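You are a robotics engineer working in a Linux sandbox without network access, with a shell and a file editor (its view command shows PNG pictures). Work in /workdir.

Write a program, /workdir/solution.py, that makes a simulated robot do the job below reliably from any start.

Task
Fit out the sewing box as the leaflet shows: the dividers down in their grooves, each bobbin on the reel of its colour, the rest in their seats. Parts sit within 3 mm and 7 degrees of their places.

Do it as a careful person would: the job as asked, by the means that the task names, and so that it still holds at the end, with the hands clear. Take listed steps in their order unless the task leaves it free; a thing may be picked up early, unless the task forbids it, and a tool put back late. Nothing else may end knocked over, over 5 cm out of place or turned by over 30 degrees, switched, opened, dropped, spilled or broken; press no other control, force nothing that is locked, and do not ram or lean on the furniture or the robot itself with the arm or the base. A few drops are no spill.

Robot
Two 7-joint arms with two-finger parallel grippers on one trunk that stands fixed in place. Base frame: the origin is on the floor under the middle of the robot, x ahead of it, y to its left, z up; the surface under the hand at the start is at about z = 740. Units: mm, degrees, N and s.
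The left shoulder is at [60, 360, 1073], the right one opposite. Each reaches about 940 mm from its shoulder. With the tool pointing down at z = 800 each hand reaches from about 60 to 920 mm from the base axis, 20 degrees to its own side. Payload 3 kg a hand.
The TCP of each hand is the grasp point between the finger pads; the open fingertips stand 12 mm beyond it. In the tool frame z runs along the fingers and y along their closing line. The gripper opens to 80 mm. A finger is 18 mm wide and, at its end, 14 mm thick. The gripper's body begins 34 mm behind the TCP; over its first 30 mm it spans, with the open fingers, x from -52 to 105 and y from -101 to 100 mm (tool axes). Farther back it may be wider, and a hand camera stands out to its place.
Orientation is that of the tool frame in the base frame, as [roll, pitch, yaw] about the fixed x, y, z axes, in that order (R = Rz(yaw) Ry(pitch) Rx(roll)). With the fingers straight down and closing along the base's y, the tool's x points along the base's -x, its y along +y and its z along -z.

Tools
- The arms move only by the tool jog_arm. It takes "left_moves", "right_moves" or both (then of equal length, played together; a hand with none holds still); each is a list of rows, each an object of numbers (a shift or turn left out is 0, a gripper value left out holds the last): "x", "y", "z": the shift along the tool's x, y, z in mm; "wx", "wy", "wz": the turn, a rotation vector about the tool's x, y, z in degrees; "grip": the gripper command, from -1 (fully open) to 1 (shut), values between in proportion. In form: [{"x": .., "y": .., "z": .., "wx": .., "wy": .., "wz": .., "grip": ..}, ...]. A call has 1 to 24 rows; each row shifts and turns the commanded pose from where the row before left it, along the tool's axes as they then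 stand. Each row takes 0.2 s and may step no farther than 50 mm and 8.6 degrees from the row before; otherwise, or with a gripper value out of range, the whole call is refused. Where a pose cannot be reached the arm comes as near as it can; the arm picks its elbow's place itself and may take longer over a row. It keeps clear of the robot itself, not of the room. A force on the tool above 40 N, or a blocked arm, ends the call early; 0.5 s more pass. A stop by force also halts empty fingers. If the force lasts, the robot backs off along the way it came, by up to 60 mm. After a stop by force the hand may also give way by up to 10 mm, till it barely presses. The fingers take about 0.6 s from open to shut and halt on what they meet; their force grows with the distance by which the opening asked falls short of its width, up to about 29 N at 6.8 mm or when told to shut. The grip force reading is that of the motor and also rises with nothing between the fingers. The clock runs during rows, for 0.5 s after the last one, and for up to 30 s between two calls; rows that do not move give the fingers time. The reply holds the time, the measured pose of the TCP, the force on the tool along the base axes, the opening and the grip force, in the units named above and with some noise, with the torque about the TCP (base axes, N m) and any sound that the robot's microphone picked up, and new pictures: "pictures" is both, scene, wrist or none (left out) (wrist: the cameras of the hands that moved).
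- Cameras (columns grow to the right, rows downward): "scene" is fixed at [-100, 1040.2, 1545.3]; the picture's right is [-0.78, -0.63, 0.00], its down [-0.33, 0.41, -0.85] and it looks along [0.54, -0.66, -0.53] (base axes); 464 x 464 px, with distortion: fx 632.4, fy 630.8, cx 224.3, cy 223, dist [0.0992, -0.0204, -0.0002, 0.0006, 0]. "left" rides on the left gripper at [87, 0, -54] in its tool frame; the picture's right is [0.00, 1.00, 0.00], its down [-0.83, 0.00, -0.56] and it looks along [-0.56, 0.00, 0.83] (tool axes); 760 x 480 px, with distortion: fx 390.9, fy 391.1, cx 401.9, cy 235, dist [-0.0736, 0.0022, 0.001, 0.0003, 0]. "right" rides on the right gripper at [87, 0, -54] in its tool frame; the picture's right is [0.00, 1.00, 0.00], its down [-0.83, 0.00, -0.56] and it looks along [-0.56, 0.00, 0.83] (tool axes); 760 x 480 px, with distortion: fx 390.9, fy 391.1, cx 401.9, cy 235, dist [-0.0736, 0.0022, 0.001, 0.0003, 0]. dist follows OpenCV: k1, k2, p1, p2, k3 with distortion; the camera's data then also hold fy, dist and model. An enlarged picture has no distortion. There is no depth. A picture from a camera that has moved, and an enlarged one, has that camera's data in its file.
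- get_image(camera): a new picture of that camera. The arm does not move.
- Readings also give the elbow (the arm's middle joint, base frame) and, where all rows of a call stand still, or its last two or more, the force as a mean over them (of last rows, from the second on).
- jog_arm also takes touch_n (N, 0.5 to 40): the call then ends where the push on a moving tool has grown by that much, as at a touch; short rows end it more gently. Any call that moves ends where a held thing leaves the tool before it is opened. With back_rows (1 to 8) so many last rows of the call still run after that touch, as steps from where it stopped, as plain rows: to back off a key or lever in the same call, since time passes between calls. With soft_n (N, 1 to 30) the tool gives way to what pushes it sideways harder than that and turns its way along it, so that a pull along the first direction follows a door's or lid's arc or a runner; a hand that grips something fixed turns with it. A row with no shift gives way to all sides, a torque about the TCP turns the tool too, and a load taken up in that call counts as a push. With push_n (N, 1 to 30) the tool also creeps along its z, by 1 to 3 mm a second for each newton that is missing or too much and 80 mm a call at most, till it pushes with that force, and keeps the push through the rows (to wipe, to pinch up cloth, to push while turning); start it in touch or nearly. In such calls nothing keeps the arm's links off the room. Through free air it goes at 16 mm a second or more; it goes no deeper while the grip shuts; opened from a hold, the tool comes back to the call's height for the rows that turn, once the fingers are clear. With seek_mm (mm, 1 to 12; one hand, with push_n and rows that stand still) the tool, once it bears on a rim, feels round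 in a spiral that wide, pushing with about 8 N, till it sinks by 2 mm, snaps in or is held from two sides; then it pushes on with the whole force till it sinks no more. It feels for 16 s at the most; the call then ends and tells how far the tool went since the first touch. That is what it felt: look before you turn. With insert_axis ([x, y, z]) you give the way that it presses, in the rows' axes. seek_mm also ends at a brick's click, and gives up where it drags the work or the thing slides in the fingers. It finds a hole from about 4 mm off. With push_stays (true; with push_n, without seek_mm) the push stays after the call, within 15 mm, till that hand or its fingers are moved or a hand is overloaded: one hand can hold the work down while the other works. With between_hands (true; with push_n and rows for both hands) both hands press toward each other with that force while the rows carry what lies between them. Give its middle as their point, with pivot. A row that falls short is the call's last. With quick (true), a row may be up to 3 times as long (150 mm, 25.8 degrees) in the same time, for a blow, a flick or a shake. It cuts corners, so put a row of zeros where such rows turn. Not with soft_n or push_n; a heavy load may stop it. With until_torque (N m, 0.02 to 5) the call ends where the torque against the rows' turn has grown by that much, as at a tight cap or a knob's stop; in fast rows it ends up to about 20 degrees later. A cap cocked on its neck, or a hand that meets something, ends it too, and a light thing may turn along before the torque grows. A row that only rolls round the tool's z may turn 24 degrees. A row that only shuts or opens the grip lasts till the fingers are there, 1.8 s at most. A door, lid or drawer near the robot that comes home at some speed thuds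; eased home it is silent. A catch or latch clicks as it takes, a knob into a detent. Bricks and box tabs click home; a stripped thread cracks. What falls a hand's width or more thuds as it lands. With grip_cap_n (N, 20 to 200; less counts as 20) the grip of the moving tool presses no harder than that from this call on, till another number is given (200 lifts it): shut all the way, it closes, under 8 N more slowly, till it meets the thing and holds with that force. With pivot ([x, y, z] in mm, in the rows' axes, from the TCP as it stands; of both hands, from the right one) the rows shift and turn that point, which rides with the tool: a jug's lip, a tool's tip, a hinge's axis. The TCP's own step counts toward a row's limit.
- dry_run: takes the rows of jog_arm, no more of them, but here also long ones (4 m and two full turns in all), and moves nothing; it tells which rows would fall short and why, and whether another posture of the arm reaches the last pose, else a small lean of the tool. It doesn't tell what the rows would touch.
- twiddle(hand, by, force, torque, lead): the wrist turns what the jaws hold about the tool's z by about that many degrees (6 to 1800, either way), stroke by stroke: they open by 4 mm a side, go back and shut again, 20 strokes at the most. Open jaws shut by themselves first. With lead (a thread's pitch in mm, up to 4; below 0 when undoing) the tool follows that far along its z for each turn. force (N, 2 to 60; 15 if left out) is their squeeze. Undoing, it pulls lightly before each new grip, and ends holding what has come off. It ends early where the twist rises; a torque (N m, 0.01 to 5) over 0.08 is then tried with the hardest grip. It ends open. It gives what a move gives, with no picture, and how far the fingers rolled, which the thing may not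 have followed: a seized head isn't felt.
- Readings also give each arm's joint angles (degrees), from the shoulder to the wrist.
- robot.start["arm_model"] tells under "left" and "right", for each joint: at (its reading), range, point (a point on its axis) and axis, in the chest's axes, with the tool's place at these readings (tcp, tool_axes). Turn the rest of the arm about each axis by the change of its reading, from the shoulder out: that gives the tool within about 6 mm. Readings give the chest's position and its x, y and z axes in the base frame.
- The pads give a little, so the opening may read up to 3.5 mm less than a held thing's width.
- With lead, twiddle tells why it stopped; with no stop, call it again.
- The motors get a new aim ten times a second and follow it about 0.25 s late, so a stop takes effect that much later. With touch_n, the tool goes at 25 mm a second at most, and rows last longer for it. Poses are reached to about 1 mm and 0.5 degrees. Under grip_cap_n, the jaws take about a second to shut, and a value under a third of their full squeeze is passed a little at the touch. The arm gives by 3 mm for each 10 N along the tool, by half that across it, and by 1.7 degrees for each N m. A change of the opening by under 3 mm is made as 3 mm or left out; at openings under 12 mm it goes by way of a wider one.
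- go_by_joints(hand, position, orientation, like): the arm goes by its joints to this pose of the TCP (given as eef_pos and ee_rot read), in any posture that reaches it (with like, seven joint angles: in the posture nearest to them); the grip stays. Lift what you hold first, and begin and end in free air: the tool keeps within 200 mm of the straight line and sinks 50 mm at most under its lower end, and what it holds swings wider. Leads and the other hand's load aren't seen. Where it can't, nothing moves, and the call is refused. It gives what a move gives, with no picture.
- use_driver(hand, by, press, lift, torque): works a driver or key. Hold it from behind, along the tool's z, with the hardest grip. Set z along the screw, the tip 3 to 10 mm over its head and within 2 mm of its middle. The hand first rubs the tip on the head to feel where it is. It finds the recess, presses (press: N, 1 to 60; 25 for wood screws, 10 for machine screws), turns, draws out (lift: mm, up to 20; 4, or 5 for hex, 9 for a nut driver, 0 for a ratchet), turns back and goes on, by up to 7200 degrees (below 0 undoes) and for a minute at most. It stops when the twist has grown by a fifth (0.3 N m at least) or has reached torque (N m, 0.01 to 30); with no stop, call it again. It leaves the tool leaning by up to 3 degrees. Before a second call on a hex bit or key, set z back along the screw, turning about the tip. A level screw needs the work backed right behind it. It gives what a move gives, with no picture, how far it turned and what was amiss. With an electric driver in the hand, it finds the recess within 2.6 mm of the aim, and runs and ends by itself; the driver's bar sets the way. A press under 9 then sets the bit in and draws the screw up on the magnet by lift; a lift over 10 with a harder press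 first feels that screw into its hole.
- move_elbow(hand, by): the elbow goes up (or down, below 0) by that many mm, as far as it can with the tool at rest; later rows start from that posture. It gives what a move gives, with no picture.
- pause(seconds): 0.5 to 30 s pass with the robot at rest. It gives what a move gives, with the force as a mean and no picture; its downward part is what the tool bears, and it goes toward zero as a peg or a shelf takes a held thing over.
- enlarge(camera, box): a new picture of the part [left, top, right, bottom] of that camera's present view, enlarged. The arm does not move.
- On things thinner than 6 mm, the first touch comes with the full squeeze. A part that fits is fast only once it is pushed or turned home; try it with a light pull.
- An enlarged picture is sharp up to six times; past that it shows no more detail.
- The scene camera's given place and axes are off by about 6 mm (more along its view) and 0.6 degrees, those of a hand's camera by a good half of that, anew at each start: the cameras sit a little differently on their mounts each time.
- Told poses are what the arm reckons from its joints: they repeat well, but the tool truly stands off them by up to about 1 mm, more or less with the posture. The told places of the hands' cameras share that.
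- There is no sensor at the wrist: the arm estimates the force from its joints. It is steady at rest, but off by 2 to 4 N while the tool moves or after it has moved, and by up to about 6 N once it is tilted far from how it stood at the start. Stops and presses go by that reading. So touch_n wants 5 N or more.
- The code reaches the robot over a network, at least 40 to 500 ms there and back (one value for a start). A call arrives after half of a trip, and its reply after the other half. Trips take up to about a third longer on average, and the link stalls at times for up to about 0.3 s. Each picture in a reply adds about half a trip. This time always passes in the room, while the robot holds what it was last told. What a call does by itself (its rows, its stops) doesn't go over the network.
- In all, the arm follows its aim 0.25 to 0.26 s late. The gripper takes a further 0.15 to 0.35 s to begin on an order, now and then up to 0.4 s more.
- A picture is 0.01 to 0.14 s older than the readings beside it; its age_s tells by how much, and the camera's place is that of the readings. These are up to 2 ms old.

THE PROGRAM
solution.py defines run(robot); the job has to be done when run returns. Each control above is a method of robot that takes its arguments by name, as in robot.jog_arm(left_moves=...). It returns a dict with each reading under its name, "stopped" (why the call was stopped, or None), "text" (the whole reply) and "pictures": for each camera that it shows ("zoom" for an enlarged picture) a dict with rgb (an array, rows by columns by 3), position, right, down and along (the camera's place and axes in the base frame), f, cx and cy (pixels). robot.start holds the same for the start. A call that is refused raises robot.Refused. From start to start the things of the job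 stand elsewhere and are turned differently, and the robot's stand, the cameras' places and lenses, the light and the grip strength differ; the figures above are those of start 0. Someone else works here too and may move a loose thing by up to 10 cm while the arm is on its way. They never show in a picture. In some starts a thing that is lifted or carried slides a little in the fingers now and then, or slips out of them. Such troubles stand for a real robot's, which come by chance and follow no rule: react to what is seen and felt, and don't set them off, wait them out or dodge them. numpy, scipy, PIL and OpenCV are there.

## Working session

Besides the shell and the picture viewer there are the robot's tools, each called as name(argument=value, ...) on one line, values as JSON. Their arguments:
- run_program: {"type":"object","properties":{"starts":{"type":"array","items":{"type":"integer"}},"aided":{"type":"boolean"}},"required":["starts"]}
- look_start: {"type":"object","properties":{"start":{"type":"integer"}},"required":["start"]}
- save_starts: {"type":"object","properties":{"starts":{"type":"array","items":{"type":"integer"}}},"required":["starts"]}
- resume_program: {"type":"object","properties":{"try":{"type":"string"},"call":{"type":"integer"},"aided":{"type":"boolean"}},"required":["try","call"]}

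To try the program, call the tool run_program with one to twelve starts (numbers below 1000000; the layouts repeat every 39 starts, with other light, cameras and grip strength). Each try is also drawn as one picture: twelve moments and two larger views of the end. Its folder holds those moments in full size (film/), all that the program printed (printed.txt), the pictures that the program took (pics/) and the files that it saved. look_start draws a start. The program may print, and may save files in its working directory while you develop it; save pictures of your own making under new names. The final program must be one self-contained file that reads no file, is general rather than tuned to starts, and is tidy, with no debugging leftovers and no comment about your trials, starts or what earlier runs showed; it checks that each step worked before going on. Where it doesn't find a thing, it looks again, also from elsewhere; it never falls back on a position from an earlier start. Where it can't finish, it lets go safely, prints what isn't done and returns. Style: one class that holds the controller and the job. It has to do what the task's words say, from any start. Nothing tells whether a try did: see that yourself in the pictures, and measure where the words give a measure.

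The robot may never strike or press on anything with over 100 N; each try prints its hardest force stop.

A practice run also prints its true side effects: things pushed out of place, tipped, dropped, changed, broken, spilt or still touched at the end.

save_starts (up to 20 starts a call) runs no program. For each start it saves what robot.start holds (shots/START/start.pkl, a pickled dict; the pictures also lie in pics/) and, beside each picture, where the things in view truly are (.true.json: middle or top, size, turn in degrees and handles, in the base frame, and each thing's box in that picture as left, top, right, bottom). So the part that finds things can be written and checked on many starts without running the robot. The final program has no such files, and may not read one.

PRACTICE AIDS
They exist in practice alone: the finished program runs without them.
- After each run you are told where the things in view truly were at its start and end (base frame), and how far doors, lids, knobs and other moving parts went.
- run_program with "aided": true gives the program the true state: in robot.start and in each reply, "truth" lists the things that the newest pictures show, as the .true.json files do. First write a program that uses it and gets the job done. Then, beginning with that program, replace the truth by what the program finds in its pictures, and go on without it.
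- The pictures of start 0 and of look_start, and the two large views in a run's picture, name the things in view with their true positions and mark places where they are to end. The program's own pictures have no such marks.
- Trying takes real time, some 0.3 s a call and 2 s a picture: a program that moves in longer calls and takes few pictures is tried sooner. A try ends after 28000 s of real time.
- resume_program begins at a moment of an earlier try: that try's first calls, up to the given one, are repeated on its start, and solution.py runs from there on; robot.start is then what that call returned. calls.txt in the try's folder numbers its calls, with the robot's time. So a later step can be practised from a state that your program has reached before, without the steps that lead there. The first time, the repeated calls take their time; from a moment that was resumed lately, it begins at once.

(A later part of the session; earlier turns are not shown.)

View /workdir/pics/a.png

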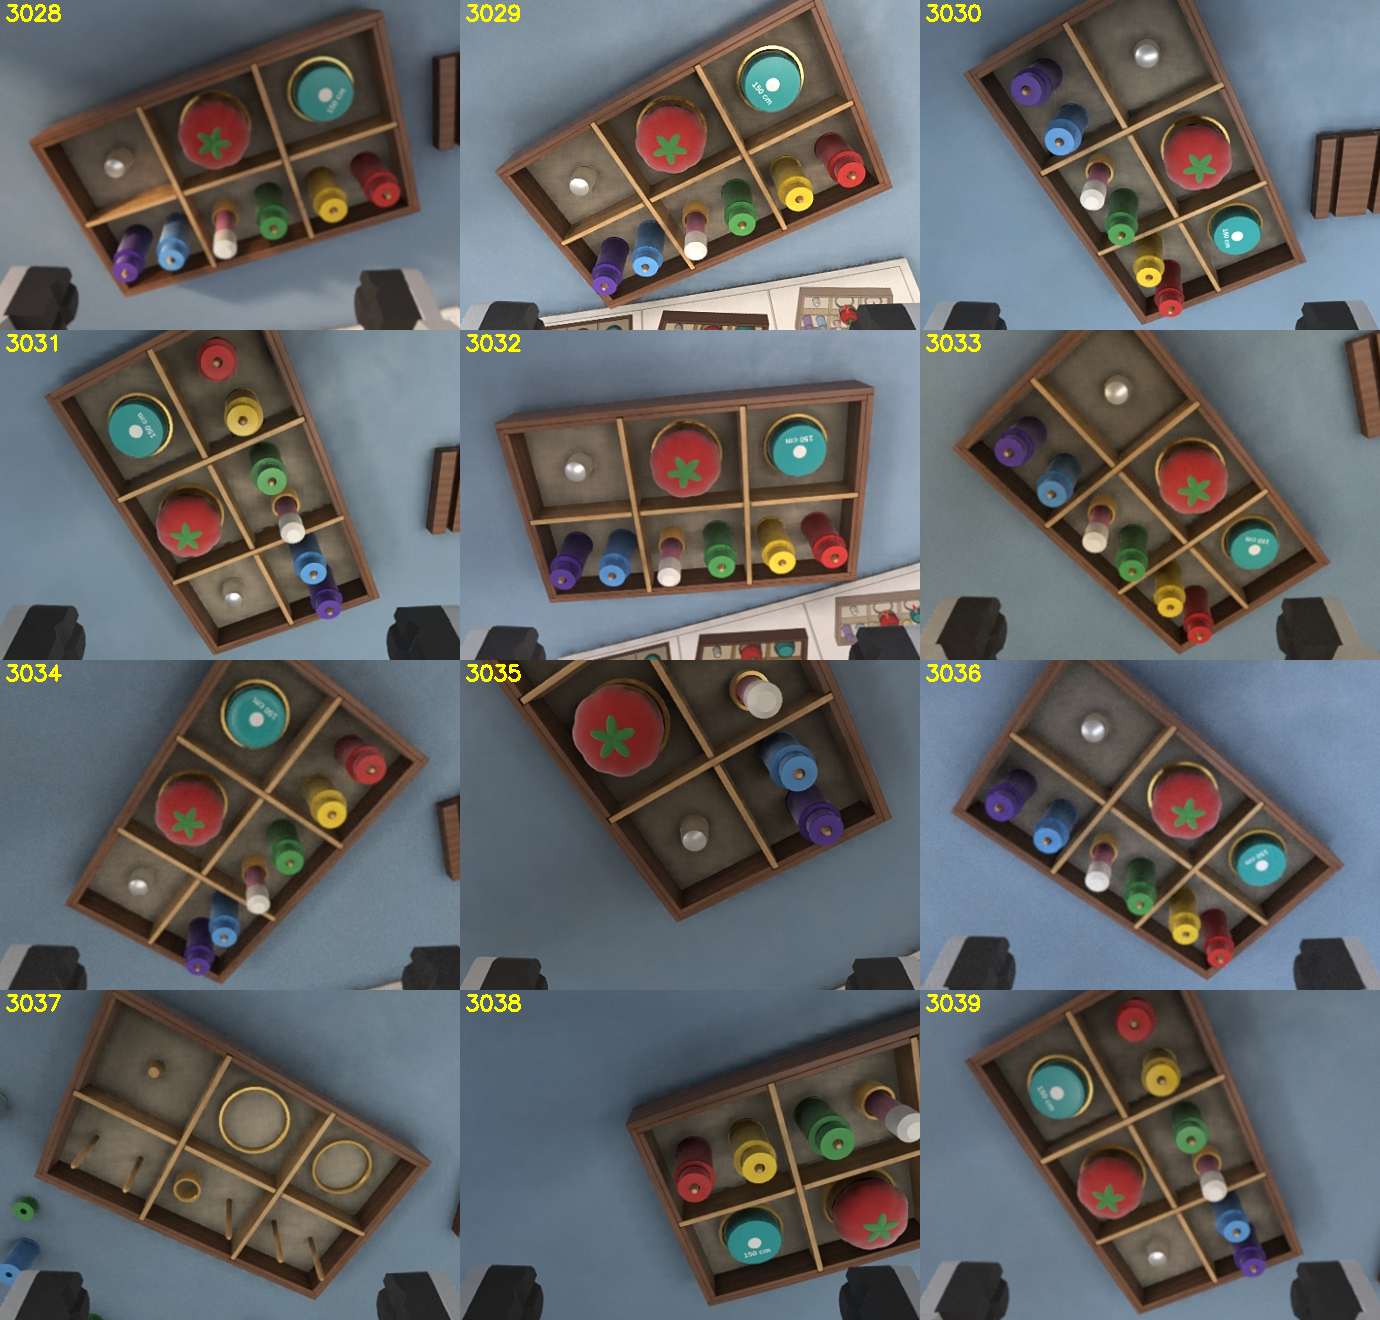

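```bash
cd /workdir; cat src/c_move.py
```

```text
    # ---------------------------------------------------------------- moving

    def measured(self, hand):
        """The hand's pose as read, with its yaw counted on from the aim."""
        tool = Rotation.from_euler("xyz", self.read[hand + "_ee_rot"], degrees=True).as_matrix()
        angles = self.angles(tool @ DOWN)
        angles[0] += 360 * round((self.aim[hand][3] - angles[0]) / 360)
        return np.r_[self.read[hand + "_eef_pos"], angles]

    def load(self, hand):
        """The hold on a part, if it is this hand's."""
        return self.held if self.held and self.held.hand == hand else None

    def held_frame(self):
        return self.tool(self.measured(self.held.hand)) @ self.held.grasp

    @staticmethod
    def raised(pose, by):
        return pose + np.r_[0, 0, by, 0, 0, 0]

    @staticmethod
    def between(start, end, pace=45):
        """The poses after the start on a straight way to the end, one for each row."""
        change = end - start
        count = max(np.linalg.norm(change[:3]) / pace, np.abs(change[3:]).sum() / 8.4)
        return list(np.linspace(start, end, int(count) + 2)[1:])

    def jog(self, hand, poses, opening=None, look=False, pressing=False, **options):
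        """Run through the poses. Returns whether the hand got to the last one."""
        while poses:
            batch, poses = poses[:24], poses[24:]
            rows = []
            for start, end in zip([self.aim[hand]] + batch, batch):
                step = np.linalg.inv(self.tool(start)) @ self.tool(end)
                turn = Rotation.from_matrix(step[:3, :3]).as_rotvec(degrees=True)
                rows.append(dict(zip(("x", "y", "z", "wx", "wy", "wz"), np.r_[step[:3, 3], turn].tolist())))
            if opening is not None:
                rows[0]["grip"] = float(np.clip(1 - opening / 40, -1, 1))
            if look and not poses:
                options["pictures"] = "wrist"
            self.read.update(self.robot.jog_arm(**{hand + "_moves": rows}, **options))
            self.aim[hand] = batch[-1]
            error = self.measured(hand) - self.aim[hand]
            arrived = not self.read["stopped"] and np.abs(error).max() < 8
            if not (arrived and pressing):
                self.aim[hand] = self.aim[hand] + error * (0.25 if arrived and np.abs(error).max() < 1.5 else 1)
            if self.load(hand) and self.read[hand + "_width"] < max(self.held.width - 7, 0.6):
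                self.held.part.frame = self.frame(np.r_[self.aim[hand][:2], TABLE - 50])
                self.held = None
                raise RuntimeError("it slipped out of the fingers")
            if not arrived:
                return False
        return True

    def go(self, hand, *legs, **options):
        """Go through free air, with a short halt after each leg: a pose or a list of poses."""
        poses = [self.aim[hand]]
        for leg in legs:
            for pose in np.atleast_2d(leg):
                poses += self.between(poses[-1], pose)
            poses.append(poses[-1])
        if not self.jog(hand, poses[1:], **options):
            self.mishaps[hand].append(poses[-1])
            raise RuntimeError(f"the {hand} hand did not get through: {self.read['stopped'] or 'it fell short'}")

    def feel(self, hand, pose, pace, force):
        """Go toward the pose until the hand meets something. Returns whether it did."""
        return not self.jog(hand, self.between(self.aim[hand], pose, pace), touch_n=force)

    def travel(self, hand, goal, **options):
        """Rise, cross over everything and come down at the goal; an idle hand waits aside."""
        other = "left" if hand == "right" else "right"
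        in_the_way = not self.load(other) and np.abs(self.aim[other] - PARK[other]).max() > 20
        if in_the_way and np.any(goal != PARK[hand]):
            self.travel(other, np.array(PARK[other], float))
        start = self.aim[hand]
        legs = []
        if np.linalg.norm((goal - start)[:2]) > 15 or np.abs(goal - start)[3:].max() > 6:
            load = self.load(hand)
            hanging = 12
            if load:
                lowest = min(self.carry(self.tool(pose) @ load.grasp, load.part.hull)[:, 2].min() - pose[2]
                             for pose in (start, goal))
                hanging = max(hanging, (3 if load.part.round else 10) - lowest)
            obstacles = self.obstacles(load and load.part)
            for z in TABLE + PIN_TOP + hanging + np.arange(12, 300, 20):
                ends = [self.raised(pose, max(z - pose[2], 0)) for pose in (start, goal)]
                legs = [ends[0], [self.drawn_in(hand, pose) for pose in self.between(*ends, 35)] + ends[1:]]
                if all(self.clearance(pose, 80, obstacles) > 12 for pose in legs[1]):
                    break
        self.go(hand, *legs, goal, **options)

    def untwist(self):
        """Bring an arm that has worked itself into an odd posture back to a plain one, aside."""
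        for hand in SHOULDER:
            if abs(self.read[hand + "_joint angles"][2]) > 60:
                with suppress(RuntimeError):
                    self.travel(hand, np.array(PARK[hand], float))
                high = self.raised(self.aim[hand], PARK[hand][2] - self.aim[hand][2])
                self.jog(hand, self.between(self.aim[hand], high))
                self.read.update(self.robot.go_by_joints(
                    hand=hand, position=PARK[hand][:3], orientation=(180, 0, 180),
                    like=self.robot.start[hand + "_joint angles"]))
                self.aim[hand] = np.array(PARK[hand], float)
                self.aim[hand] = self.measured(hand)

    def level_pose(self, hand, pose):
        """The nearest pose in easy reach that has the fingers straight down."""
        return self.drawn_in(hand, pose * (1, 1, 1, 1, 0, 0))

    def drawn_in(self, hand, pose):
        """The pose, moved toward the shoulder until it is in easy reach."""
        inward = (SHOULDER[hand] - pose[:3]) * [1, 1, 0]
        while self.spare_reach(hand, pose) < 12:
            pose = pose + np.r_[3 * inward / np.linalg.norm(inward), 0, 0, 0]
        return pose

    def look(self, hand, pose, **options):
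        self.travel(hand, pose, look=True, **options)
        return self.make_view(hand, self.read["pictures"][hand])

    def look_at(self, hand, target, distance, slant=25, turn=0):
        """A view of the target from the shoulder's side, more slanted where the reach is short."""
        yaw = self.heading(target - SHOULDER[hand]) + turn
        ahead = np.degrees(np.arccos(self.mount[hand][2, 2]))
        for slant in (slant, slant + 10, slant + 20):
            pose = self.view_pose(hand, target, distance, yaw, ahead - slant)
            if self.spare_reach(hand, pose) > -60:
                break
        pose = self.drawn_in(hand, pose)
        obstacles = self.obstacles()
        while self.clearance(pose, 80, obstacles) < 25 and pose[2] < TABLE + 400:
            pose = self.raised(pose, 20)
        return self.look(hand, pose, opening=None if self.load(hand) else 80)

    def view_pose(self, hand, target, distance, yaw, pitch):
        """The pose that has the target so far straight ahead of the hand's camera."""
        pose = np.array([0, 0, 0, yaw, pitch, 0], float)
        pose[:3] = target - self.carry(self.tool(pose) @ self.mount[hand], UP * distance)
        return pose

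    def grip(self, hand, opening):
        self.jog(hand, [self.aim[hand]], opening=opening, pressing=True)
        return self.read[hand + "_width"]

    # ---------------------------------------------------------------- planning

    def wrist(self, hand, pose):
        """Where the centre of the arm's wrist is at the pose."""
        along = self.tool(pose)[:3, 2]
        arm = pose[:3] - 207 * along - SHOULDER[hand]
        across = arm - along * (arm @ along)
        return SHOULDER[hand] + arm - 88 * across / np.linalg.norm(across)

    def spare_reach(self, hand, pose):
        return LONGEST_STRETCH - np.linalg.norm(self.wrist(hand, pose) - SHOULDER[hand])

    def yaws(self, hand, point, step, along=None):
        """The yaws that the wrist can turn to at the point, in steps from the box's direction
        or from another."""
        first = self.heading((self.box if along is None else along)[:, 0])
        low, high = self.heading(point - SHOULDER[hand]) + TWIST[hand]
        return first + step * np.arange(np.ceil((low - first) / step), (high - first) / step)

    def obstacles(self, without=None, near=None):
        """Points on all that the hand has to keep clear of."""
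        clouds = [self.clutter]
        clouds += [self.carry(part.frame, part.hull) for part in self.parts
                   if part.frame is not None and part is not without]
        if self.box is not None:
            fittings = [self.ring(x, y, radius - less, top)
                        for x, y, radius, top in HOLDERS.values() for less in (0, 3)]
            fittings += [self.ring(x, PIN_Y, PIN_RADIUS, PIN_TOP - z, 6)
                         for x in PIN_X.values() for z in range(0, 50, 12)]
            for half, z in product((BOX_OUTER, BOX_INNER), (BOX_TOP, 26, 14)):
                corners = np.c_[np.array([(1, 1), (-1, 1), (-1, -1), (1, -1)]) * half, np.full(4, z)]
                fittings += map(np.linspace, corners, np.roll(corners, 1, 0), (40, 70, 40, 70))
            clouds.append(self.carry(self.box, np.vstack(fittings)))
        cloud = np.vstack(clouds)
        return cloud if near is None else cloud[np.linalg.norm(cloud[:, :2] - near[:2], axis=1) < 320]

    def clearance(self, pose, opening, obstacles):
        """The least gap between the hand and the obstacles or the table; below 0 they overlap.
        With two openings, all counts that the fingers sweep between them."""
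        tool = self.tool(pose)
        x, y, z = ((obstacles - pose[:3]) @ tool[:3, :3]).T
        fingers = np.add(FINGER_BLOCKS, [0, 0, np.min(opening) / 2, np.max(opening) / 2, 0])
        x0, x1, y0, y1, bottom = np.vstack([HAND_BLOCKS, fingers]).T[..., None]
        inner = np.where(y0, y0, -y1)
        out = np.array([np.maximum(x0 - x, x - x1), np.maximum(inner - abs(y), abs(y) - y1), z - bottom])
        gaps = np.linalg.norm(np.maximum(out, 0), axis=0) + np.minimum(out.max(axis=0), 0)
        rise = tool[2, :3]
        lowest = pose[2] + np.minimum(x0 * rise[0], x1 * rise[0]) - y1 * abs(rise[1]) + bottom * rise[2]
        return min(gaps.min(initial=99), 3 * (lowest.min() - TABLE))

    def leeway(self, hand, pose, opening, obstacles):
        """The hand's clearance at the pose. It counts for less where the arm can barely reach
        the pose and rise from it, where the wrist comes near something or the arm near the
        trunk, and where something has gone wrong for this hand before."""
        spare = min(self.spare_reach(hand, pose), self.spare_reach(hand, self.raised(pose, 90)))
        if spare <= 0:
            return -np.inf
        wrist = self.wrist(hand, pose)
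        wrist_room = np.linalg.norm(obstacles - wrist, axis=1).min(initial=wrist[2] - TABLE)
        trunk_room = np.linalg.norm(np.linspace(SHOULDER[hand], pose[:3], 20)[:, :2], axis=1).min()
        mishaps = sum(1 if abs(pose[3] - other[3]) < 25 else 0.4 for other in self.mishaps[hand]
                      if np.linalg.norm((pose - other)[:2]) < 30)
        return min(self.clearance(pose, opening, obstacles), 1 + spare / 3, (wrist_room - 65) / 10,
                   (trunk_room - 220) / 5, 2 / mishaps if mishaps else np.inf)

    def pose_for(self, part, grasp, target, yaw):
        """The pose near the yaw that brings the part, lying in the tool as the grasp says, to
        the target. A round part may be turned any way about its axis, a divider end for end."""
        if part.round:
            axis = DOWN @ grasp[:3, 2]
            angles = np.r_[yaw, np.degrees([-np.arcsin(axis[0]), np.arctan2(axis[1], axis[2])])]
            return np.r_[target[:3, 3] - self.carry(self.tool(np.r_[0, 0, 0, angles]), grasp[:3, 3]), angles]
        wanted = self.tool(np.array([0, 0, 0, yaw, 0, 0]))
        tool = max((target @ self.frame(0, (flip, 0, 0)) @ np.linalg.inv(grasp) for flip in (0, 180)),
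                   key=lambda tool: np.sum(tool[:3, :3] * wanted[:3, :3] * [1, 1, 9]))
        own, pitch, _ = self.angles(tool[:3, :3] @ DOWN)
        return np.r_[tool[:3, 3], own + 360 * round((yaw - own) / 360), pitch, 0]

    def plan(self, hand, part, grasp, target, opening, enough, step=5):
        """The best pose in reach for the part at the target, and its clearance."""
        obstacles = self.obstacles(part, near=target[:3, 3])
        outward = self.heading(target[:3, 3] - SHOULDER[hand])
        best = (-np.inf, -np.inf, None)
        for yaw in self.yaws(hand, target[:3, 3], *((step,) if part.round else (180, target))):
            pose = self.pose_for(part, grasp, target, yaw)
            gap = self.leeway(hand, pose, opening, obstacles)
            merit = min(gap, enough) - abs(yaw - outward) / 200
            if merit > best[0] and abs(pose[3] - yaw) < 45:
                best = (merit, gap, pose)
        return best[1:]

    @staticmethod
    def headroom(pitch):
        """How high over the ground the TCP has to stay for the fingertips to keep off it."""
        return 2.5 + FINGERTIP * np.cos(np.radians(pitch)) + 9 * abs(np.sin(np.radians(pitch)))

    def plain_grasp(self, part, pitch=0):
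        """The grasp from above on a part that stands; a short divider is held off its middle."""
        lift = max(part.hold, self.headroom(pitch))
        aside = 5 * (pitch > 40) if part.round else 0 if part.long else -20
        return np.linalg.inv(self.tool(np.array([aside, 0, lift, 0, pitch, 0])))

    def end_grasp(self, part):
        """The grasp by its edges on the end of a divider that lies flat."""
        along = min(part.length / 2 - 11, 95)
        return np.linalg.inv(self.tool(np.array([along, -11, DIVIDER_HEIGHT / 2, 0, 0, 90])))

    def opening_for(self, part, grasp):
        if part.round:
            return 14 + part.width + 2 * abs(grasp[1, 3])
        return 14 + np.ptp(self.carry(grasp, part.hull)[:, 1])

    def plan_standing(self, part):
        """The hand, pose and grasp for a part that stands: upright if it can be, and by a hand
        that can also seat it if there is one. Where the hand has no room right over a round
        part, it stays to one side, and one finger sweeps the part in."""
        best = (-np.inf, None)
        ways = product((0, 1, -1), (0, 10, 20, 30, 38, 46)) if part.round else [(0, 0)]
        for (side, pitch), hand in product(ways, SHOULDER):
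            cost = pitch / 10 + 4 * abs(side) + np.linalg.norm(part.frame[:3, 3] - SHOULDER[hand]) / 2000
            if 5 - cost <= best[0]:
                continue
            centred = self.plain_grasp(part, pitch)
            grasp = self.frame((0, side * (64 - part.width) / 2, 0)) @ centred
            openings = (0 if side else part.width, self.opening_for(part, grasp))
            gap, pose = self.plan(hand, part, grasp, part.frame, openings, 7, 10)
            if gap > 0 and min(gap, 5) - cost > best[0]:
                direct = self.plan(hand, part, centred, self.box @ part.seat, part.width + 5, 4, 10)[0] > 0.5
                merit = min(gap, 5) - cost - 1.5 * (not direct)
                if merit > best[0] and (direct or part.round):
                    best = (merit, (hand, pose, grasp))
        return best[1]

    def plan_flat(self, part, frame):
        """The right hand's hold on the end of a divider that lies flat on the table."""
        gap, pose = self.plan("right", part, self.end_grasp(part), frame, DIVIDER_HEIGHT + 14, 7)
        return ("right", pose, self.end_grasp(part)) if gap > 0 else None

    def plan_passing(self, part):
        """The left hand's hold on a divider that the right hand holds up."""
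        return "left", self.pose_for(part, self.plain_grasp(part), part.frame, 0), self.plain_grasp(part)

    def round_rescues(self, part, hand):
        """Poses that lift a fallen round part, each with its cost and the width between the pads,
        before and after they shut. Those by its sides cost least from which it can be stood up
        at once; then come those by its ends, and last those aslant, where the pads turn it."""
        hull, height = self.carry(part.frame, part.hull), 2 * part.middle[2]
        frames = [part.frame] + [self.turned(part, part.frame, (180, 0, 0))] * part.either_way
        for frame, yaw in product(frames, self.yaws(hand, part.frame[:3, 3], 10)):
            level = self.frame(0, (yaw, 0, 0))[:3, :3]
            ahead, aside, up = frame[:3, 2] @ level
            sidewise, endwise = abs(aside) < 0.35, abs(aside) > 0.93
            width = max(np.ptp(hull @ level[:, 1]), part.width * sidewise)
            if width > 68 or not sidewise and frame is not part.frame:
                continue
            shut = width - 2 if sidewise or endwise else min(height, part.width) - 2
            anchor = self.carry(frame, UP * max(height / 2, min(part.hold, height - 9) * sidewise))
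            axis = self.carry(frame, np.arange(1, height)[:, None] * UP)
            pads = 3 + part.width / 2 if endwise else 8
            for pitch, forward, back in product(range(-40, 41, 10), (0, 6, -6, 11, -11), (0, 8, 13, 18)):
                axes = self.frame(0, (yaw, pitch, 0))[:3, :3]
                point = anchor + axes @ (forward, 0, back)
                point[2] = max(point[2], hull[:, 2].min() + self.headroom(pitch), hull[:, 2].max() - 26)
                on_pads = ((axis - point) @ axes)[:, ::2] + (0, 2)
                within = np.linalg.norm(on_pads, 2 if endwise else np.inf, axis=1) < pads
                if within.sum() > 1 and (endwise or abs(forward) < 8):
                    righted = pitch + np.degrees(np.arctan2(-ahead, up)) + 360 * (up < -0.9 and ahead > 0)
                    awkward = 4 * abs(aside) + abs(righted - np.clip(righted, -20, 55)) / 14
                    cost = (awkward if sidewise else 7 if endwise else 11) + abs(pitch) / 30
                    yield cost + (abs(forward) + back) / 7, np.r_[point, yaw, pitch, 0], width, shut

    def divider_rescues(self, part, hand):
        """Poses that lift a fallen divider, by its faces or its edges, with cost and widths."""
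        frame, middle = part.frame, self.carry(part.frame, part.middle)
        for yaw, along in product(self.yaws(hand, middle, 180, frame),
                                  np.arange(15 - part.length / 2, part.length / 2 - 14, 8)):
            sense = np.sign(np.cos(np.radians(yaw - self.heading(frame[:, 0]))))
            angles = yaw, -sense * np.degrees(np.arcsin(frame[2, 0])), 0
            axes = self.frame(0, angles)[:3, :3]
            across, rise = np.abs(frame[:3, 2] @ axes[:, 1:]) * DIVIDER_HEIGHT / 2
            point = middle + along * frame[:3, 0]
            if across > 7.5:
                tip = np.maximum(point + (11 - rise) * axes[:, 2], (0, -np.inf, TABLE + 13))
                yield abs(along) / 50 + rise / 4, np.r_[tip, angles], 2 * across + 2, 2 * across
            for higher in (0, 6) * bool(rise > 7.5):
                tip = point + (rise - 2 + higher) * axes[:, 2]
                yield abs(along) / 50 + (across + higher) / 4, np.r_[tip, angles], 2 * across + 4, part.width

    def best_option(self, part, options, shifts):
        """Of options (cost, hand, pose, opening), the one that has most room for its cost, at
        the pose shifted in each of these ways; the first millimetres of room are worth most.
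        Returns hand, pose and opening, or None."""
        def worth(gap):
            return min(3 * gap, gap + 3, 8)

        obstacles = self.obstacles(part, near=part.frame[:3, 3] if part.round else None)
        close = obstacles[np.linalg.norm((obstacles - self.carry(part.frame, part.middle))[:, :2], axis=1) < 40]
        best = (-np.inf, None)
        for cost, hand, pose, opening in sorted(options, key=lambda option: option[0]):
            needed = max(worth(-0.4), best[0] + cost)
            if needed >= worth(np.inf):
                break
            poses = [pose + np.r_[shift, 0, 0, 0] for shift in shifts]
            if all(worth(self.clearance(shifted, opening, close)) > needed for shifted in poses):
                room = worth(min(self.leeway(hand, shifted, opening, obstacles) for shifted in poses))
                if room > needed:
                    best = (room - cost, (hand, pose, np.max(opening)))
        return best[1]

    def plan_rescue(self, part):
        """The hand, pose and opening of the best hold on a fallen part, or None."""
        rescues = self.round_rescues if part.round else self.divider_rescues
        options = []
        for hand in SHOULDER:
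            for cost, pose, width, shut in rescues(part, hand):
                cost += np.linalg.norm(pose[:3] - SHOULDER[hand]) / 2000
                options += [(cost + (12 - slack) / 3, hand, pose, (shut, width + slack)) for slack in (12, 5)]
        return self.best_option(part, options, np.arange(1, 40, 5)[:, None] * UP)

    def presses(self, part, hand):
        """Options that set the shut fingertips, or one of the open hand, on top of the part."""
        points = self.carry(part.frame, part.hull - part.middle) - part.frame[:3, 3]
        middle = self.carry(part.frame, part.middle)
        offsets = np.vstack([self.ring(0, 0, radius, 0, 8) for radius in (2, 7, 13)])
        for yaw, pitch in product(self.yaws(hand, middle, 15), (0, 20, -20)):
            axes = self.frame(0, (yaw, pitch, 0))[:3, :3]
            for offset, side in product(offsets, (0, 1, -1)):
                local = (points - offset) @ axes
                under = local[np.all(np.abs(local[:, :2]) < (7, 5 if side else 12), axis=1), 2]
                if len(under) > 3:
                    tip = middle + offset + axes @ (0, 47 * side, under.max() + FINGERTIP)
                    cost = np.linalg.norm(offset) / 4 + abs(pitch) / 20 + abs(side) + abs(yaw) / 400
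                    yield cost, hand, np.r_[tip, yaw, pitch, 0], 80 * abs(side)

    def plan_drag(self, part):
        """The hand, pose, opening and shift with which fingertips slide a part into the open, or None."""
        obstacles = self.obstacles(part)
        points = self.carry(part.frame, part.hull)
        nearest = KDTree(obstacles[obstacles[:, 2] > points[:, 2].min() + 3, :2])

        def room(shift):
            gaps = [nearest.query((points + share * shift)[:, :2])[0] for share in np.linspace(0.1, 1, 10)]
            return np.mean(np.minimum(np.min(gaps, axis=1), 30)) - 50 * np.mean(np.less(gaps, 3))

        options = [option for hand in SHOULDER for option in self.presses(part, hand)]
        shifts = np.vstack([self.ring(0, 0, distance, 0, 24) for distance in (12, 25, 45)])
        for shift in sorted(shifts, key=room)[:-9:-1]:
            if plan := self.best_option(part, options, (shift - UP, shift / 2 - UP, -UP)):
                return *plan, shift
        return None

    def resting_leans(self):
        """The hand's pitch and roll in which to let go of the held part on the table, each with
        its cost: a round part upright, a divider flat or else so that it falls flat."""
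        part, grasp = self.held.part, self.held.grasp
        if not part.round:
            return [(0, (np.degrees(np.arctan(grasp[2, 0] / grasp[0, 0])), 0 if self.held.width > 12 else 22))]
        axis = DOWN @ grasp[:3, 2]
        upright = np.degrees(np.arctan2(-axis[0], axis[2])) * (abs(axis[1]) < 0.7)
        goals = upright + np.arange(-360, 361, 180 if part.either_way else 360)
        return [(0.375 * abs(goal - pitch), (pitch, 0)) for goal in goals if -120 <= goal <= 240
                for pitch in np.clip(goal, -20, (72, 64, 56, 48))]

    def resting_pose(self, spot, yaw):
        """The pose of this yaw that leaves the held part on the spot, best leaned and least dropped."""
        options = []
        for cost, lean in self.resting_leans():
            points = self.carry(self.tool(np.r_[0, 0, 0, yaw, lean]) @ self.held.grasp, self.held.part.hull)
            pose = np.r_[spot - np.r_[points.mean(axis=0)[:2], points[:, 2].min()], yaw, lean]
            drop = max(0, 0.5 - self.over_table(pose))
            options.append((cost + drop, self.raised(pose, drop)))
        return min(options, key=lambda option: option[0])[1]

    def over_table(self, pose):
        """How far the hand that holds the part could sink from the pose before it meets the table."""
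        return self.clearance(pose, self.held.width + 8, np.zeros((0, 3))) / 3

    def plan_rest(self):
        """The pose in which to let go of the held part on a bare spot, and its frame then."""
        part, hand, grasp = self.held.part, self.held.hand, self.held.grasp
        obstacles = self.obstacles(part)
        nearest = KDTree(obstacles[:, :2])
        cells = self.map_cells(TABLE)[::8, ::8][self.room[::8, ::8] > 45]
        cells = cells[nearest.query(cells[:, :2])[0] > 50]
        cells = cells[np.linalg.norm((cells - SHOULDER[hand])[:, :2], axis=1) > 300]
        detour = np.linalg.norm(cells - self.aim[hand][:3], axis=1)
        detour += 0.5 * np.linalg.norm(cells - self.box[:3, 3], axis=1)
        takers = ("left",) if part.round else ("left", "right")
        for cell in cells[np.argsort(detour)]:
            if any(self.spare_reach(taker, np.r_[cell + 15 * UP, 0, 0, 0]) < 40 for taker in takers):
                continue
            for yaw in sorted(self.yaws(hand, cell, 15), key=lambda yaw: abs(yaw - self.aim[hand][3])):
                pose = self.resting_pose(cell, yaw)
                frame, outward = self.tool(pose) @ grasp, (cell - SHOULDER[hand])[:2]
                points = self.carry(frame, part.hull)[:, :2]
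                if (self.tool(pose)[:2, 2] @ outward < 0.6 * np.linalg.norm(outward)
                        and self.on_map(self.room, points).min() > 15
                        and nearest.query(points)[0].min() > 22
                        and self.leeway(hand, self.raised(pose, 2), self.held.width + 10, obstacles) > 5
                        and (part.round or self.held.width < 12 or self.plan_flat(part, frame))):
                    return pose, frame
        raise RuntimeError("there is no room to set it down")
```

```bash
cd /workdir; cat src/d_job.py | head -330
```

```text
    # ---------------------------------------------------------------- looking around

    def overview(self, shift=0):
        """Views from both hands that cover the table."""
        spots = {"left": ((490, 150, 20), (530, 450, 20), (780, 450, 30), (780, 150, 30)),
                 "right": ((520, -280, 20), (490, -40, 20), (780, -40, 30), (780, -280, 30))}
        views = []
        for hand in spots:
            for x, y, slant in spots[hand]:
                target = np.array([x - shift, y + shift, TABLE])
                views.append(self.look(hand, self.view_pose(hand, target, 420, 0, 34 - slant), opening=80))
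        return views

    def look_round(self, spot, distance, hand=None, slant=25):
        """Views of the spot from three sides, by the nearer hand if none is given."""
        hand = hand or min(SHOULDER, key=lambda hand: np.linalg.norm(SHOULDER[hand] - spot))
        turns = (70, 0, -70) if hand == "left" else (-70, 0, 70)
        return [self.look_at(hand, np.r_[spot[:2], TABLE + 10], distance, slant, turn) for turn in turns]

    def survey(self):
        """Find the box, learn from it how the cameras sit, and then find all parts."""
        for shift in (0, 50, -50):
            views = self.overview(shift)
            self.box = self.find_box(views)
            if self.box is not None:
                break
        else:
            raise RuntimeError("the box was not found")
        self.map_table(views)
        for hand, turns in (("right", (-50, 50, 0)), ("left", (0, 85, -90))):
            close = [self.look_at(hand, self.box[:3, 3], 310, 30, turn) for turn in turns]
            self.find_pads(close)
            self.box, _ = self.align(close, self.box_edges, self.box, (10, 10, 0.3, 0, 0, 3), (12, 8, 5, 3, 2),
                                     calibrate=True)
        self.map_table(views)
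        self.find_parts(views)
        if any(part.frame is None for part in self.parts):
            self.find_parts(views + self.overview(-30))
        for part in self.parts:
            part.known = part.frame is not None
        self.map_rack(views)

    def find_parts(self, views):
        """Find all parts as they stand on the table, the big ones first."""
        self.find_dividers([part for part in self.parts if not part.round], views)
        for part in sorted(self.parts, key=lambda part: -part.middle[2]):
            if part.round:
                agreement, frame = self.find_round(part, self.cleared_for(part, views))
                part.frame = frame if agreement > 0.9 else None

    def search(self, part, views):
        """The part's frame in whatever stance the views show it, or None. What looks alike
        either way up counts as upright."""
        if not part.round:
            likeness, frame = self.find_fallen_divider(part, views)
            return frame if likeness > 0.45 else None
        views = self.cleared_for(part, views)
        agreement, frame = self.find_round(part, views)
        if agreement < 1.55:
            fallen = self.find_fallen_round(part, views)
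            if fallen[0] > agreement + 0.1:
                agreement, frame = fallen
        if agreement < 0.9:
            return None
        bias = 1 if part.either_way else 0.008
        return max((frame, self.turned(part, frame, (180, 0, 0))),
                   key=lambda frame: self.likeness(part, frame, views) + bias * frame[2, 2])

    def close_in(self, part, spot, slant):
        """Look round the spot, and then from near by round where the part shows, until it is
        found where it was expected. Returns its frame, or None."""
        for look in range(4):
            distance = 340 if look == 0 else 250 if part.round else 300
            frame = self.search(part, self.look_round(spot, distance, slant=slant if look else 25))
            if frame is None:
                break
            expected, spot = spot, self.carry(frame, part.middle)
            if look and np.linalg.norm((spot - expected)[:2]) < 70:
                return frame
        return None

    def find_again(self, part, attempt):
        """Seek the part at its last place and, failing that, all over the box and the table; the
        views change from one attempt to the next. Returns whether it turns out to sit in its place."""
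        self.find_box_again("left")
        last, seat, slant = part.frame, self.box @ part.seat, (25, 12, 35)[attempt % 3]
        frame = None if last is None else self.close_in(part, self.carry(last, part.middle), slant)
        if frame is None:
            views = self.look_round(self.box[:3, 3], 290, slant=12) + self.overview(20 * (attempt % 3))
            frame = self.search(part, views)
            frame = None if frame is None else self.close_in(part, self.carry(frame, part.middle), slant)
        if frame is None or np.linalg.norm((frame - seat)[:3, 3]) < 8:
            if self.sits(part, self.look_round(seat[:3, 3], 290)):
                return True
        if frame is None:
            raise RuntimeError("it was not found")
        part.frame = frame
        return False

    def pinpoint(self, part, view):
        """The part's frame from a close view."""
        frame, edges_of = part.frame, self.part_edges(part)
        if part.round:
            views = self.cleared_for(part, [view])
            likeness, frame = self.climb(part, frame, views, (3, 3, 0, 0, 0, 0))
            frame, met = self.align(views, edges_of, frame, (2, 2, 0, 0, 0, 0), (4, 2))
            if likeness > 0.45 and met > (0.6 if part.either_way else 0.4):
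                return frame
        else:
            axes = self.frame(0, (self.heading(frame[:, 0]), 0, 0))[:3, :3]
            for aside, turn in product((0, 7, -7), (0, 4, -4)):
                start = self.nudged(frame, np.r_[0, aside, 0, 0, 0, turn], axes)
                fitted, met = self.align([view], edges_of, start, (5, 3, 0, 0, 0, 2), (12, 8, 4, 2), axes)
                if met > 0.65:
                    return fitted
        raise RuntimeError("it is not where it was")

    def check_box(self, views, frame=None):
        """Measure the box's place anew, starting from the frame or from where it was."""
        spread = (1, 1, 0, 0, 0, 0.3) if frame is None else (3, 3, 0, 0, 0, 1)
        frame, met = self.align(views, self.box_edges, self.box if frame is None else frame, spread, (8, 4, 2))
        if met > 0.25:
            self.box = frame
            for part in self.parts:
                if part.done:
                    part.frame = self.box @ part.seat
        return met > 0.25

    def find_box_again(self, hand):
        """Look round the box and find it afresh, for it may have been pushed."""
        views = self.look_round(self.box[:3, 3], 360, hand)
        frame = self.find_box(views)
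        if frame is not None and frame[:3, 0] @ self.box[:3, 0] < 0:
            frame = frame @ self.frame(0, (180, 0, 0))
        if not self.check_box(views, frame):
            raise RuntimeError("the box is not where it was")

    def check_held(self, view):
        """Measure how the held part lies in the tool."""
        part, frame = self.held.part, view.tool @ self.held.grasp
        if part.round:
            fitted, met = self.align([view], self.part_edges(part), frame, (1, 0.5, 0.5, 0.3, 0.5, 0), (6, 4, 2),
                                     view.tool[:3, :3])
            frame = fitted if met > 0.4 else frame
        else:
            frame = self.slide_to_marks(part, view, frame)
        self.held.grasp = np.linalg.inv(view.tool) @ frame

    def sits(self, part, views):
        """Whether the views show the part's outline and colours in its place."""
        seat, views = self.box @ part.seat, self.cleared_for(part, views) if part.steel else views
        frame, met = self.align(views, self.part_edges(part), seat, (1, 1, 0, 0, 0, 0), (4, 2))
        return met + self.likeness(part, frame, views) > 0.7 and np.linalg.norm(frame - seat) < 2.5

    def in_box(self, part, frame):
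        return np.all(np.abs(self.carry(np.linalg.inv(self.box) @ frame, part.middle)[:2]) < BOX_OUTER)

    def on_top(self, part):
        """The seated parts that rest on this one."""
        return [other for other in self.parts if other.done and other.seat[2, 3] > part.seat[2, 3]
                and np.allclose(other.seat[:2, 3], part.seat[:2, 3])]

    def inspect(self):
        """Look the box over once more; what isn't seen in its place gets a closer look. A bobbin
        in its place shows that the reel under it is in place, too."""
        views = self.look_round(self.box[:3, 3], 340, "left")
        for part in self.parts[::-1]:
            if part.done and not self.on_top(part) and not self.sits(part, views):
                part.done = self.sits(part, self.look_round(part.frame[:3, 3], 290))

    # ---------------------------------------------------------------- handling

    def pick(self, part, planner):
        """Take the part after a close look, in the way that the planner gives. As something may
        hide it from there, every third try goes by where it has just been found again."""
        for _ in range(3):
            plan = planner(part)
            if plan is None:
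                raise RuntimeError("no hand can get at it")
            hand, pose, grasp = plan
            opening = self.opening_for(part, grasp)
            if part.tries % 3 == 0 and not self.held:
                break
            if part.round:
                view = self.look(hand, self.raised(pose, max(60, part.hold + 15)), opening=opening)
            else:
                back = np.r_[self.carry(self.tool(pose), (part.length / 2 - 60, 0, -120)), pose[3:]]
                view = self.look(hand, self.drawn_in(hand, back), opening=60)
            before, part.frame = part.frame, self.pinpoint(part, view)
            if np.linalg.norm(part.frame - before) < 4:
                break
        self.take(part, hand, self.pose_for(part, grasp, part.frame, pose[3]), opening)

    def take(self, part, hand, pose, opening, short=3):
        """Come down to the pose, shut the fingers on the part and lift it. If the other hand
        holds the part, that hand lets go and draws back. The way down may end so much short."""
        above = self.raised(pose, 45)
        self.travel(hand, above, opening=opening)
        near = self.raised(pose, 5)
        if not self.jog(hand, self.between(above, near, 5) + self.between(near, pose, 1.3) + [pose], touch_n=8):
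            self.feel(hand, pose, 1.3, 12)
        if self.measured(hand)[2] > pose[2] + short:
            raise RuntimeError("the fingers met something on the way down")
        width = self.grip(hand, 0)
        grasp = self.squared(part, np.linalg.inv(self.tool(self.measured(hand))) @ part.frame, width)
        if self.read["stopped"] or width < 0.6 or not -7 < width - np.ptp(self.carry(grasp, part.hull)[:, 1]) < 2:
            raise RuntimeError("the fingers did not get hold of it")
        giver, part.tries = self.held, 0
        self.held = SimpleNamespace(part=part, hand=hand, grasp=grasp, width=width, upright=False)
        if giver:
            self.grip(giver.hand, giver.width + 16)
            start = self.aim[giver.hand]
            self.go(giver.hand, np.r_[self.carry(self.tool(start), -120 * UP), start[3:]])
        self.go(hand, above)

    def squared(self, part, grasp, width):
        """The grasp after the pads have centred the part and turned it square to them. Which way
        a slanting part has turned shows in the width."""
        axis = grasp[:3, 2 if part.round or width > 12 else 1]
        nearer_height = abs(width + 2 - 2 * part.middle[2]) < abs(width + 2 - part.width)
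        sidewise = part.round and abs(axis[1]) < (0.35 if nearer_height else 0.93)
        square = axis * ((1, 0, 1) if sidewise else (0, 1, 0))
        turn = Rotation.align_vectors([square], [axis])[0].as_rotvec(degrees=True)
        grasp = self.nudged(grasp, np.r_[0, 0, 0, turn], pivot=np.linalg.inv(grasp)[:3, 3])
        grasp[1, 3] -= self.carry(grasp, part.middle)[1]
        return grasp

    def release(self, frame):
        """Let go of the held part where the frame is."""
        held, self.held = self.held, None
        held.part.frame = frame
        self.grip(held.hand, max(held.width + 7, 12))

    def set_down(self):
        """Put the held part on a bare spot of the table. The hand leans only above that spot."""
        part, hand = self.held.part, self.held.hand
        pose, frame = self.plan_rest()
        above = self.raised(pose, 110)
        self.travel(hand, self.level_pose(hand, above))
        self.go(hand, above, self.raised(pose, 25))
        self.feel(hand, self.raised(pose, max(-8, 1.5 - self.over_table(pose))), 1.5, 7)
        part.known = part.round and self.held.upright
        self.release(self.frame(np.r_[self.carry(frame, part.middle)[:2], TABLE]) if part.round else frame)
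        self.go(hand, above, self.level_pose(hand, above))

    def drag(self, hand, pose, opening, shift):
        """Press lightly on a part at the pose and slide it by the shift."""
        self.travel(hand, self.raised(pose, 30), opening=opening)
        self.feel(hand, self.raised(pose, -4), 1.5, 7)
        if self.aim[hand][2] > pose[2] + 5:
            raise RuntimeError("the fingers met something on the way down")
        self.jog(hand, [self.raised(self.aim[hand], -2)], pressing=True)
        self.feel(hand, self.aim[hand] + np.r_[shift, 0, 0, 0], 4, 15)
        self.go(hand, self.raised(self.measured(hand), 50))

    def take_out(self, part):
        """Lift a round part off its seat, after what rests on it, and stand it on the table."""
        for upper in self.on_top(part):
            self.take_out(upper)
        opening = part.width + 7
        for pitch, hand in product((0, 15, 30), SHOULDER):
            gap, pose = self.plan(hand, part, self.plain_grasp(part, pitch), part.frame, (part.width, opening), 4)
            if gap > 0:
                part.done = False
                self.take(part, hand, pose, opening)
                self.held.upright = True
                self.set_down()
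                return
        raise RuntimeError(f"the {part.name} is in the way")

    def loosen(self, part):
        """Slide a part that no hand can take toward the open. Where that can't be done or hasn't
        helped, the nearest seated part has to make room for a while."""
        def distance(other):
            return np.linalg.norm((other.frame[:3, 3] - self.carry(part.frame, part.middle))[:2])

        near = [other for other in self.parts if other.done and other.round and distance(other) < 60]
        hemmed_in = near and self.in_box(part, part.frame)
        part.tries, part.drags = 0, part.drags + 1
        if (part.drags < 3 or not hemmed_in) and (plan := self.plan_drag(part)):
            self.drag(*plan)
        elif hemmed_in:
            part.drags = 0
            self.take_out(min(near, key=distance))
        else:
            raise RuntimeError("no hand can get at it")

    def pass_over(self, part):
        """Take a flat divider with the right hand, turn it upright and give it to the left."""
        self.pick(part, lambda part: self.plan_flat(part, part.frame))
        place = (self.frame(HANDOVER) @ np.linalg.inv(self.held.grasp))[:3, 3]
        self.travel("right", np.r_[place, 0, 0, 0])
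        self.go("right", np.r_[place, 0, 0, 90])
        part.frame = self.held_frame()
        self.pick(part, self.plan_passing)

    def fetch(self, part):
        """Get the part into a hand as it is to go into the box. A fallen part may first have to
        be righted, or laid where it can be taken; then no hand holds it yet."""
        middle = self.carry(part.frame, part.middle)
        flat = not part.round and middle[2] < TABLE + 5.5
        if flat:
            along = part.frame[:3, 0] * np.sign(np.cross(part.frame[:3, 0], part.frame[:3, 2])[2])
            lying = self.frame(np.r_[middle[:2], TABLE + 2], (self.heading(along), 0, -90))
            part.frame = lying @ self.frame(-part.middle)
        part.tries += 1
        standing = self.tilt(part.frame) < 6 and part.tries < 7 if part.round else self.tilt(part.frame) < 25
        if standing and self.plan_standing(part):
            self.pick(part, self.plan_standing)
            self.held.upright = True
        elif flat and self.plan_flat(part, part.frame):
            self.pass_over(part)
            self.held.upright = True
        elif part.tries < 3 and (plan := self.plan_rescue(part)):
            self.take(part, *plan, short=6)
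        else:
            self.loosen(part)

    def square_up(self):
        """Stand the held divider on the box's rim. That turns it level between the fingers and
        tells how low it hangs; if it has slid up or down, the fingers take hold anew."""
        part, hand = self.held.part, self.held.hand
        self.held.grasp[:3, :3] = np.rint(self.held.grasp[:3, :3])
        self.held.grasp[:, 3] = self.plain_grasp(part)[:, 3]
        options = []
        for side in (1, -1):
            across = side * np.abs(part.seat[:2, 1]) * np.add(BOX_OUTER, BOX_INNER) / 2
            rim = self.box @ self.frame(np.r_[across, BOX_TOP], self.angles(part.seat))
            gap, pose = self.plan(hand, part, self.held.grasp, rim, 12, 4)
            if gap > 0:
```

```bash
cd /workdir; cat src/d_job.py | tail -n +331
```

```text
                options.append((min(gap, 8) - np.linalg.norm((pose - self.aim[hand])[:3]) / 500, pose))
        if not options:
            return
        pose = max(options, key=lambda option: option[0])[1]
        self.travel(hand, self.raised(pose, 30))
        if not self.feel(hand, self.raised(pose, -16), 2, 12):
            raise RuntimeError("it did not come to stand on the rim")
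        if abs(self.measured(hand)[2] - pose[2]) > 2:
            held, self.held = self.held, None
            self.grip(hand, 12)
            self.jog(hand, [pose, pose])
            self.held = held
            self.grip(hand, 0)
        self.held.grasp[2, 3] += self.measured(hand)[2] - pose[2]

    def line_up(self, pose, tolerance):
        """Go to the pose, and try again until the arm comes to rest near enough to it."""
        part, hand = self.held.part, self.held.hand
        lever = 0 if part.round else part.length / 2
        self.travel(hand, pose)
        for _ in range(6):
            error = self.measured(hand) - pose
            if np.linalg.norm(error[:2]) + lever * abs(np.radians(error[3])) < tolerance:
                break
            self.go(hand, self.raised(pose, 4), pose)

    def insert(self, depth):
        """Lower the held part from above its seat. Returns how high over it the part stops."""
        part, hand = self.held.part, self.held.hand
        mouth = self.aim[hand]
        if part.round:
            entered, near, beyond = (self.raised(mouth, -by) for by in (min(9, depth - 3), depth - 3, depth + 4))
            poses = self.between(mouth, entered, 1.5) + self.between(entered, near, 5)
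            poses += self.between(near, beyond, 1.5)
            if not self.jog(hand, poses, touch_n=7) and beyond[2] + 5.5 < self.aim[hand][2] < entered[2] + 1:
                self.feel(hand, beyond, 1.5, 10)
        else:
            self.work_in(hand, mouth)
            self.feel(hand, self.raised(mouth, -depth - 4), 2, 8)
        return (self.held_frame() - self.box @ part.seat)[2, 3]

    def work_in(self, hand, mouth):
        """Lower a divider with a small circling motion that sweeps a little lengthwise, so that
        each end finds its groove."""
        along, across = self.tool(mouth)[:3, :2].T
        poses = [self.raised(mouth, -2)]
        for row, share in enumerate(np.linspace(0, 1, 43)):
            angle, size = np.radians(60 * row), min(0.5 + 2 * share, 1, 3.5 - 3 * share)
            ahead = 0.6 * size * np.cos(angle) + 1.6 * np.sin(2 * np.pi * share)
            shift = ahead * along + 1.2 * size * np.sin(angle) * across
            poses.append(self.raised(mouth, -3 - 4.5 * share) + np.r_[shift, 0, 0, 0])
        self.jog(hand, poses + [self.raised(mouth, -8)], pressing=True)

    def press_home(self, part, hand):
        """Press on a divider with the shut fingertips. Returns whether it is right down."""
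        pose = self.aim[hand].copy()
        pose[2] = part.frame[2, 3] + DIVIDER_HEIGHT + FINGERTIP
        self.go(hand, self.raised(pose, 15))
        self.grip(hand, 0)
        self.feel(hand, self.raised(pose, -8), 1.5, 12)
        return self.measured(hand)[2] < pose[2] + 2

    def seat(self):
        """Bring the held part into its seat. Returns False if this hold will not do. A part that
        is well on its way in counts as in, for pulling it out again could lift the box."""
        part, hand = self.held.part, self.held.hand
        depth = part.entry - part.seat[2, 3] + 3
        if not part.round:
            self.look_over_seat(depth + 42)
        for attempt in range(2 if part.round else 5):
            if attempt % 2:
                self.find_box_again(hand)
            if not part.round:
                self.square_up()
            yaw = self.look_over_seat(depth + (11 if part.round else 42))
            if yaw is None:
                return False
            self.line_up(self.raised(self.pose_for(part, self.held.grasp, self.box @ part.seat, yaw), depth), 0.8)
            if abs(self.insert(depth)) < 0.4 * (depth - 3):
                return True
        return False

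    def look_over_seat(self, height):
        """Hold the part so high over its seat, and measure it and the box from there. Returns
        the yaw in which it can go in, or None."""
        part, hand = self.held.part, self.held.hand
        gap, pose = self.plan(hand, part, self.held.grasp, self.box @ part.seat, (part.width, part.width + 5), 4)
        if gap < 0:
            return None
        view = self.look(hand, self.raised(pose, height))
        self.check_held(view)
        if not self.check_box([view]):
            self.find_box_again(hand)
        return pose[3]

    def leave(self):
        """Let go of the part in its seat. Returns whether it is felt and seen to sit there."""
        part, hand = self.held.part, self.held.hand
        above = self.raised(self.aim[hand], 60)
        self.release(self.box @ part.seat)
        down = part.round or self.press_home(part, hand)
        view = self.look(hand, above, opening=None if part.round else 20)
        return down and (self.sits(part, [view]) or self.sits(part, self.look_round(part.frame[:3, 3], 290, hand)))

    # ---------------------------------------------------------------- the job

    def fit(self, part):
        """Work at one part until it is seen to sit in its place. Returns whether it does. Parts
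        that were taken out to get at it go back in before it."""
        earlier = self.parts[:[other.name for other in self.parts].index(part.name)]
        for attempt in range(24):
            try:
                if not self.held:
                    self.untwist()
                    if not part.known and self.find_again(part, attempt):
                        return True
                    part.known = False
                    if not self.in_box(part, part.frame) and not self.fit_all(earlier):
                        return False
                    self.fetch(part)
                if self.held and self.held.upright and all(other.done for other in earlier) and self.seat():
                    if self.leave():
                        return True
                elif self.held:
                    self.set_down()
            except self.troubles as trouble:
                print(f"{part.name}: {trouble}")
                self.back_off()
        return False

    def fit_all(self, parts):
        """Fit in their order those of the parts that are not in yet. Returns whether all are."""
        for part in parts:
            part.done = part.done or self.fit(part)
            if not part.done:
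                return False
            part.frame = self.box @ part.seat
        return True

    def back_off(self):
        """Rise from wherever a hand has been stopped; empty fingers open a little first."""
        for hand in SHOULDER:
            with suppress(*self.troubles):
                if self.aim[hand][2] < TABLE + 140:
                    self.mishaps[hand].append(self.aim[hand])
                    if not self.load(hand):
                        self.grip(hand, max(self.read[hand + "_width"] + 6, 12))
                    self.jog(hand, self.between(self.aim[hand], self.raised(self.aim[hand], 70), 20))
                if self.aim[hand][4] > 48:
                    self.jog(hand, self.between(self.aim[hand], self.level_pose(hand, self.aim[hand])))

    def let_go(self):
        """Give up a part that is still held: on a bare spot, or else lowered until it touches."""
        for _ in range(2):
            if self.held:
                with suppress(*self.troubles):
                    self.set_down()
                self.back_off()
        if self.held:
            hand = self.held.hand
            with suppress(*self.troubles):
                self.feel(hand, self.raised(self.aim[hand], TABLE + FINGERTIP - self.aim[hand][2]), 3, 7)
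                self.release(self.held_frame())
            self.back_off()

    def run(self):
        try:
            self.survey()
            self.fit_all(self.parts)
            self.let_go()
            self.inspect()
        except self.troubles as trouble:
            print(trouble)
            self.back_off()
        missing = [part.name for part in self.parts if not part.done]
        print("Not done: " + ", ".join(missing) if missing else "The box is fitted out.")


def run(robot):
    SewingBoxJob(robot).run()
```

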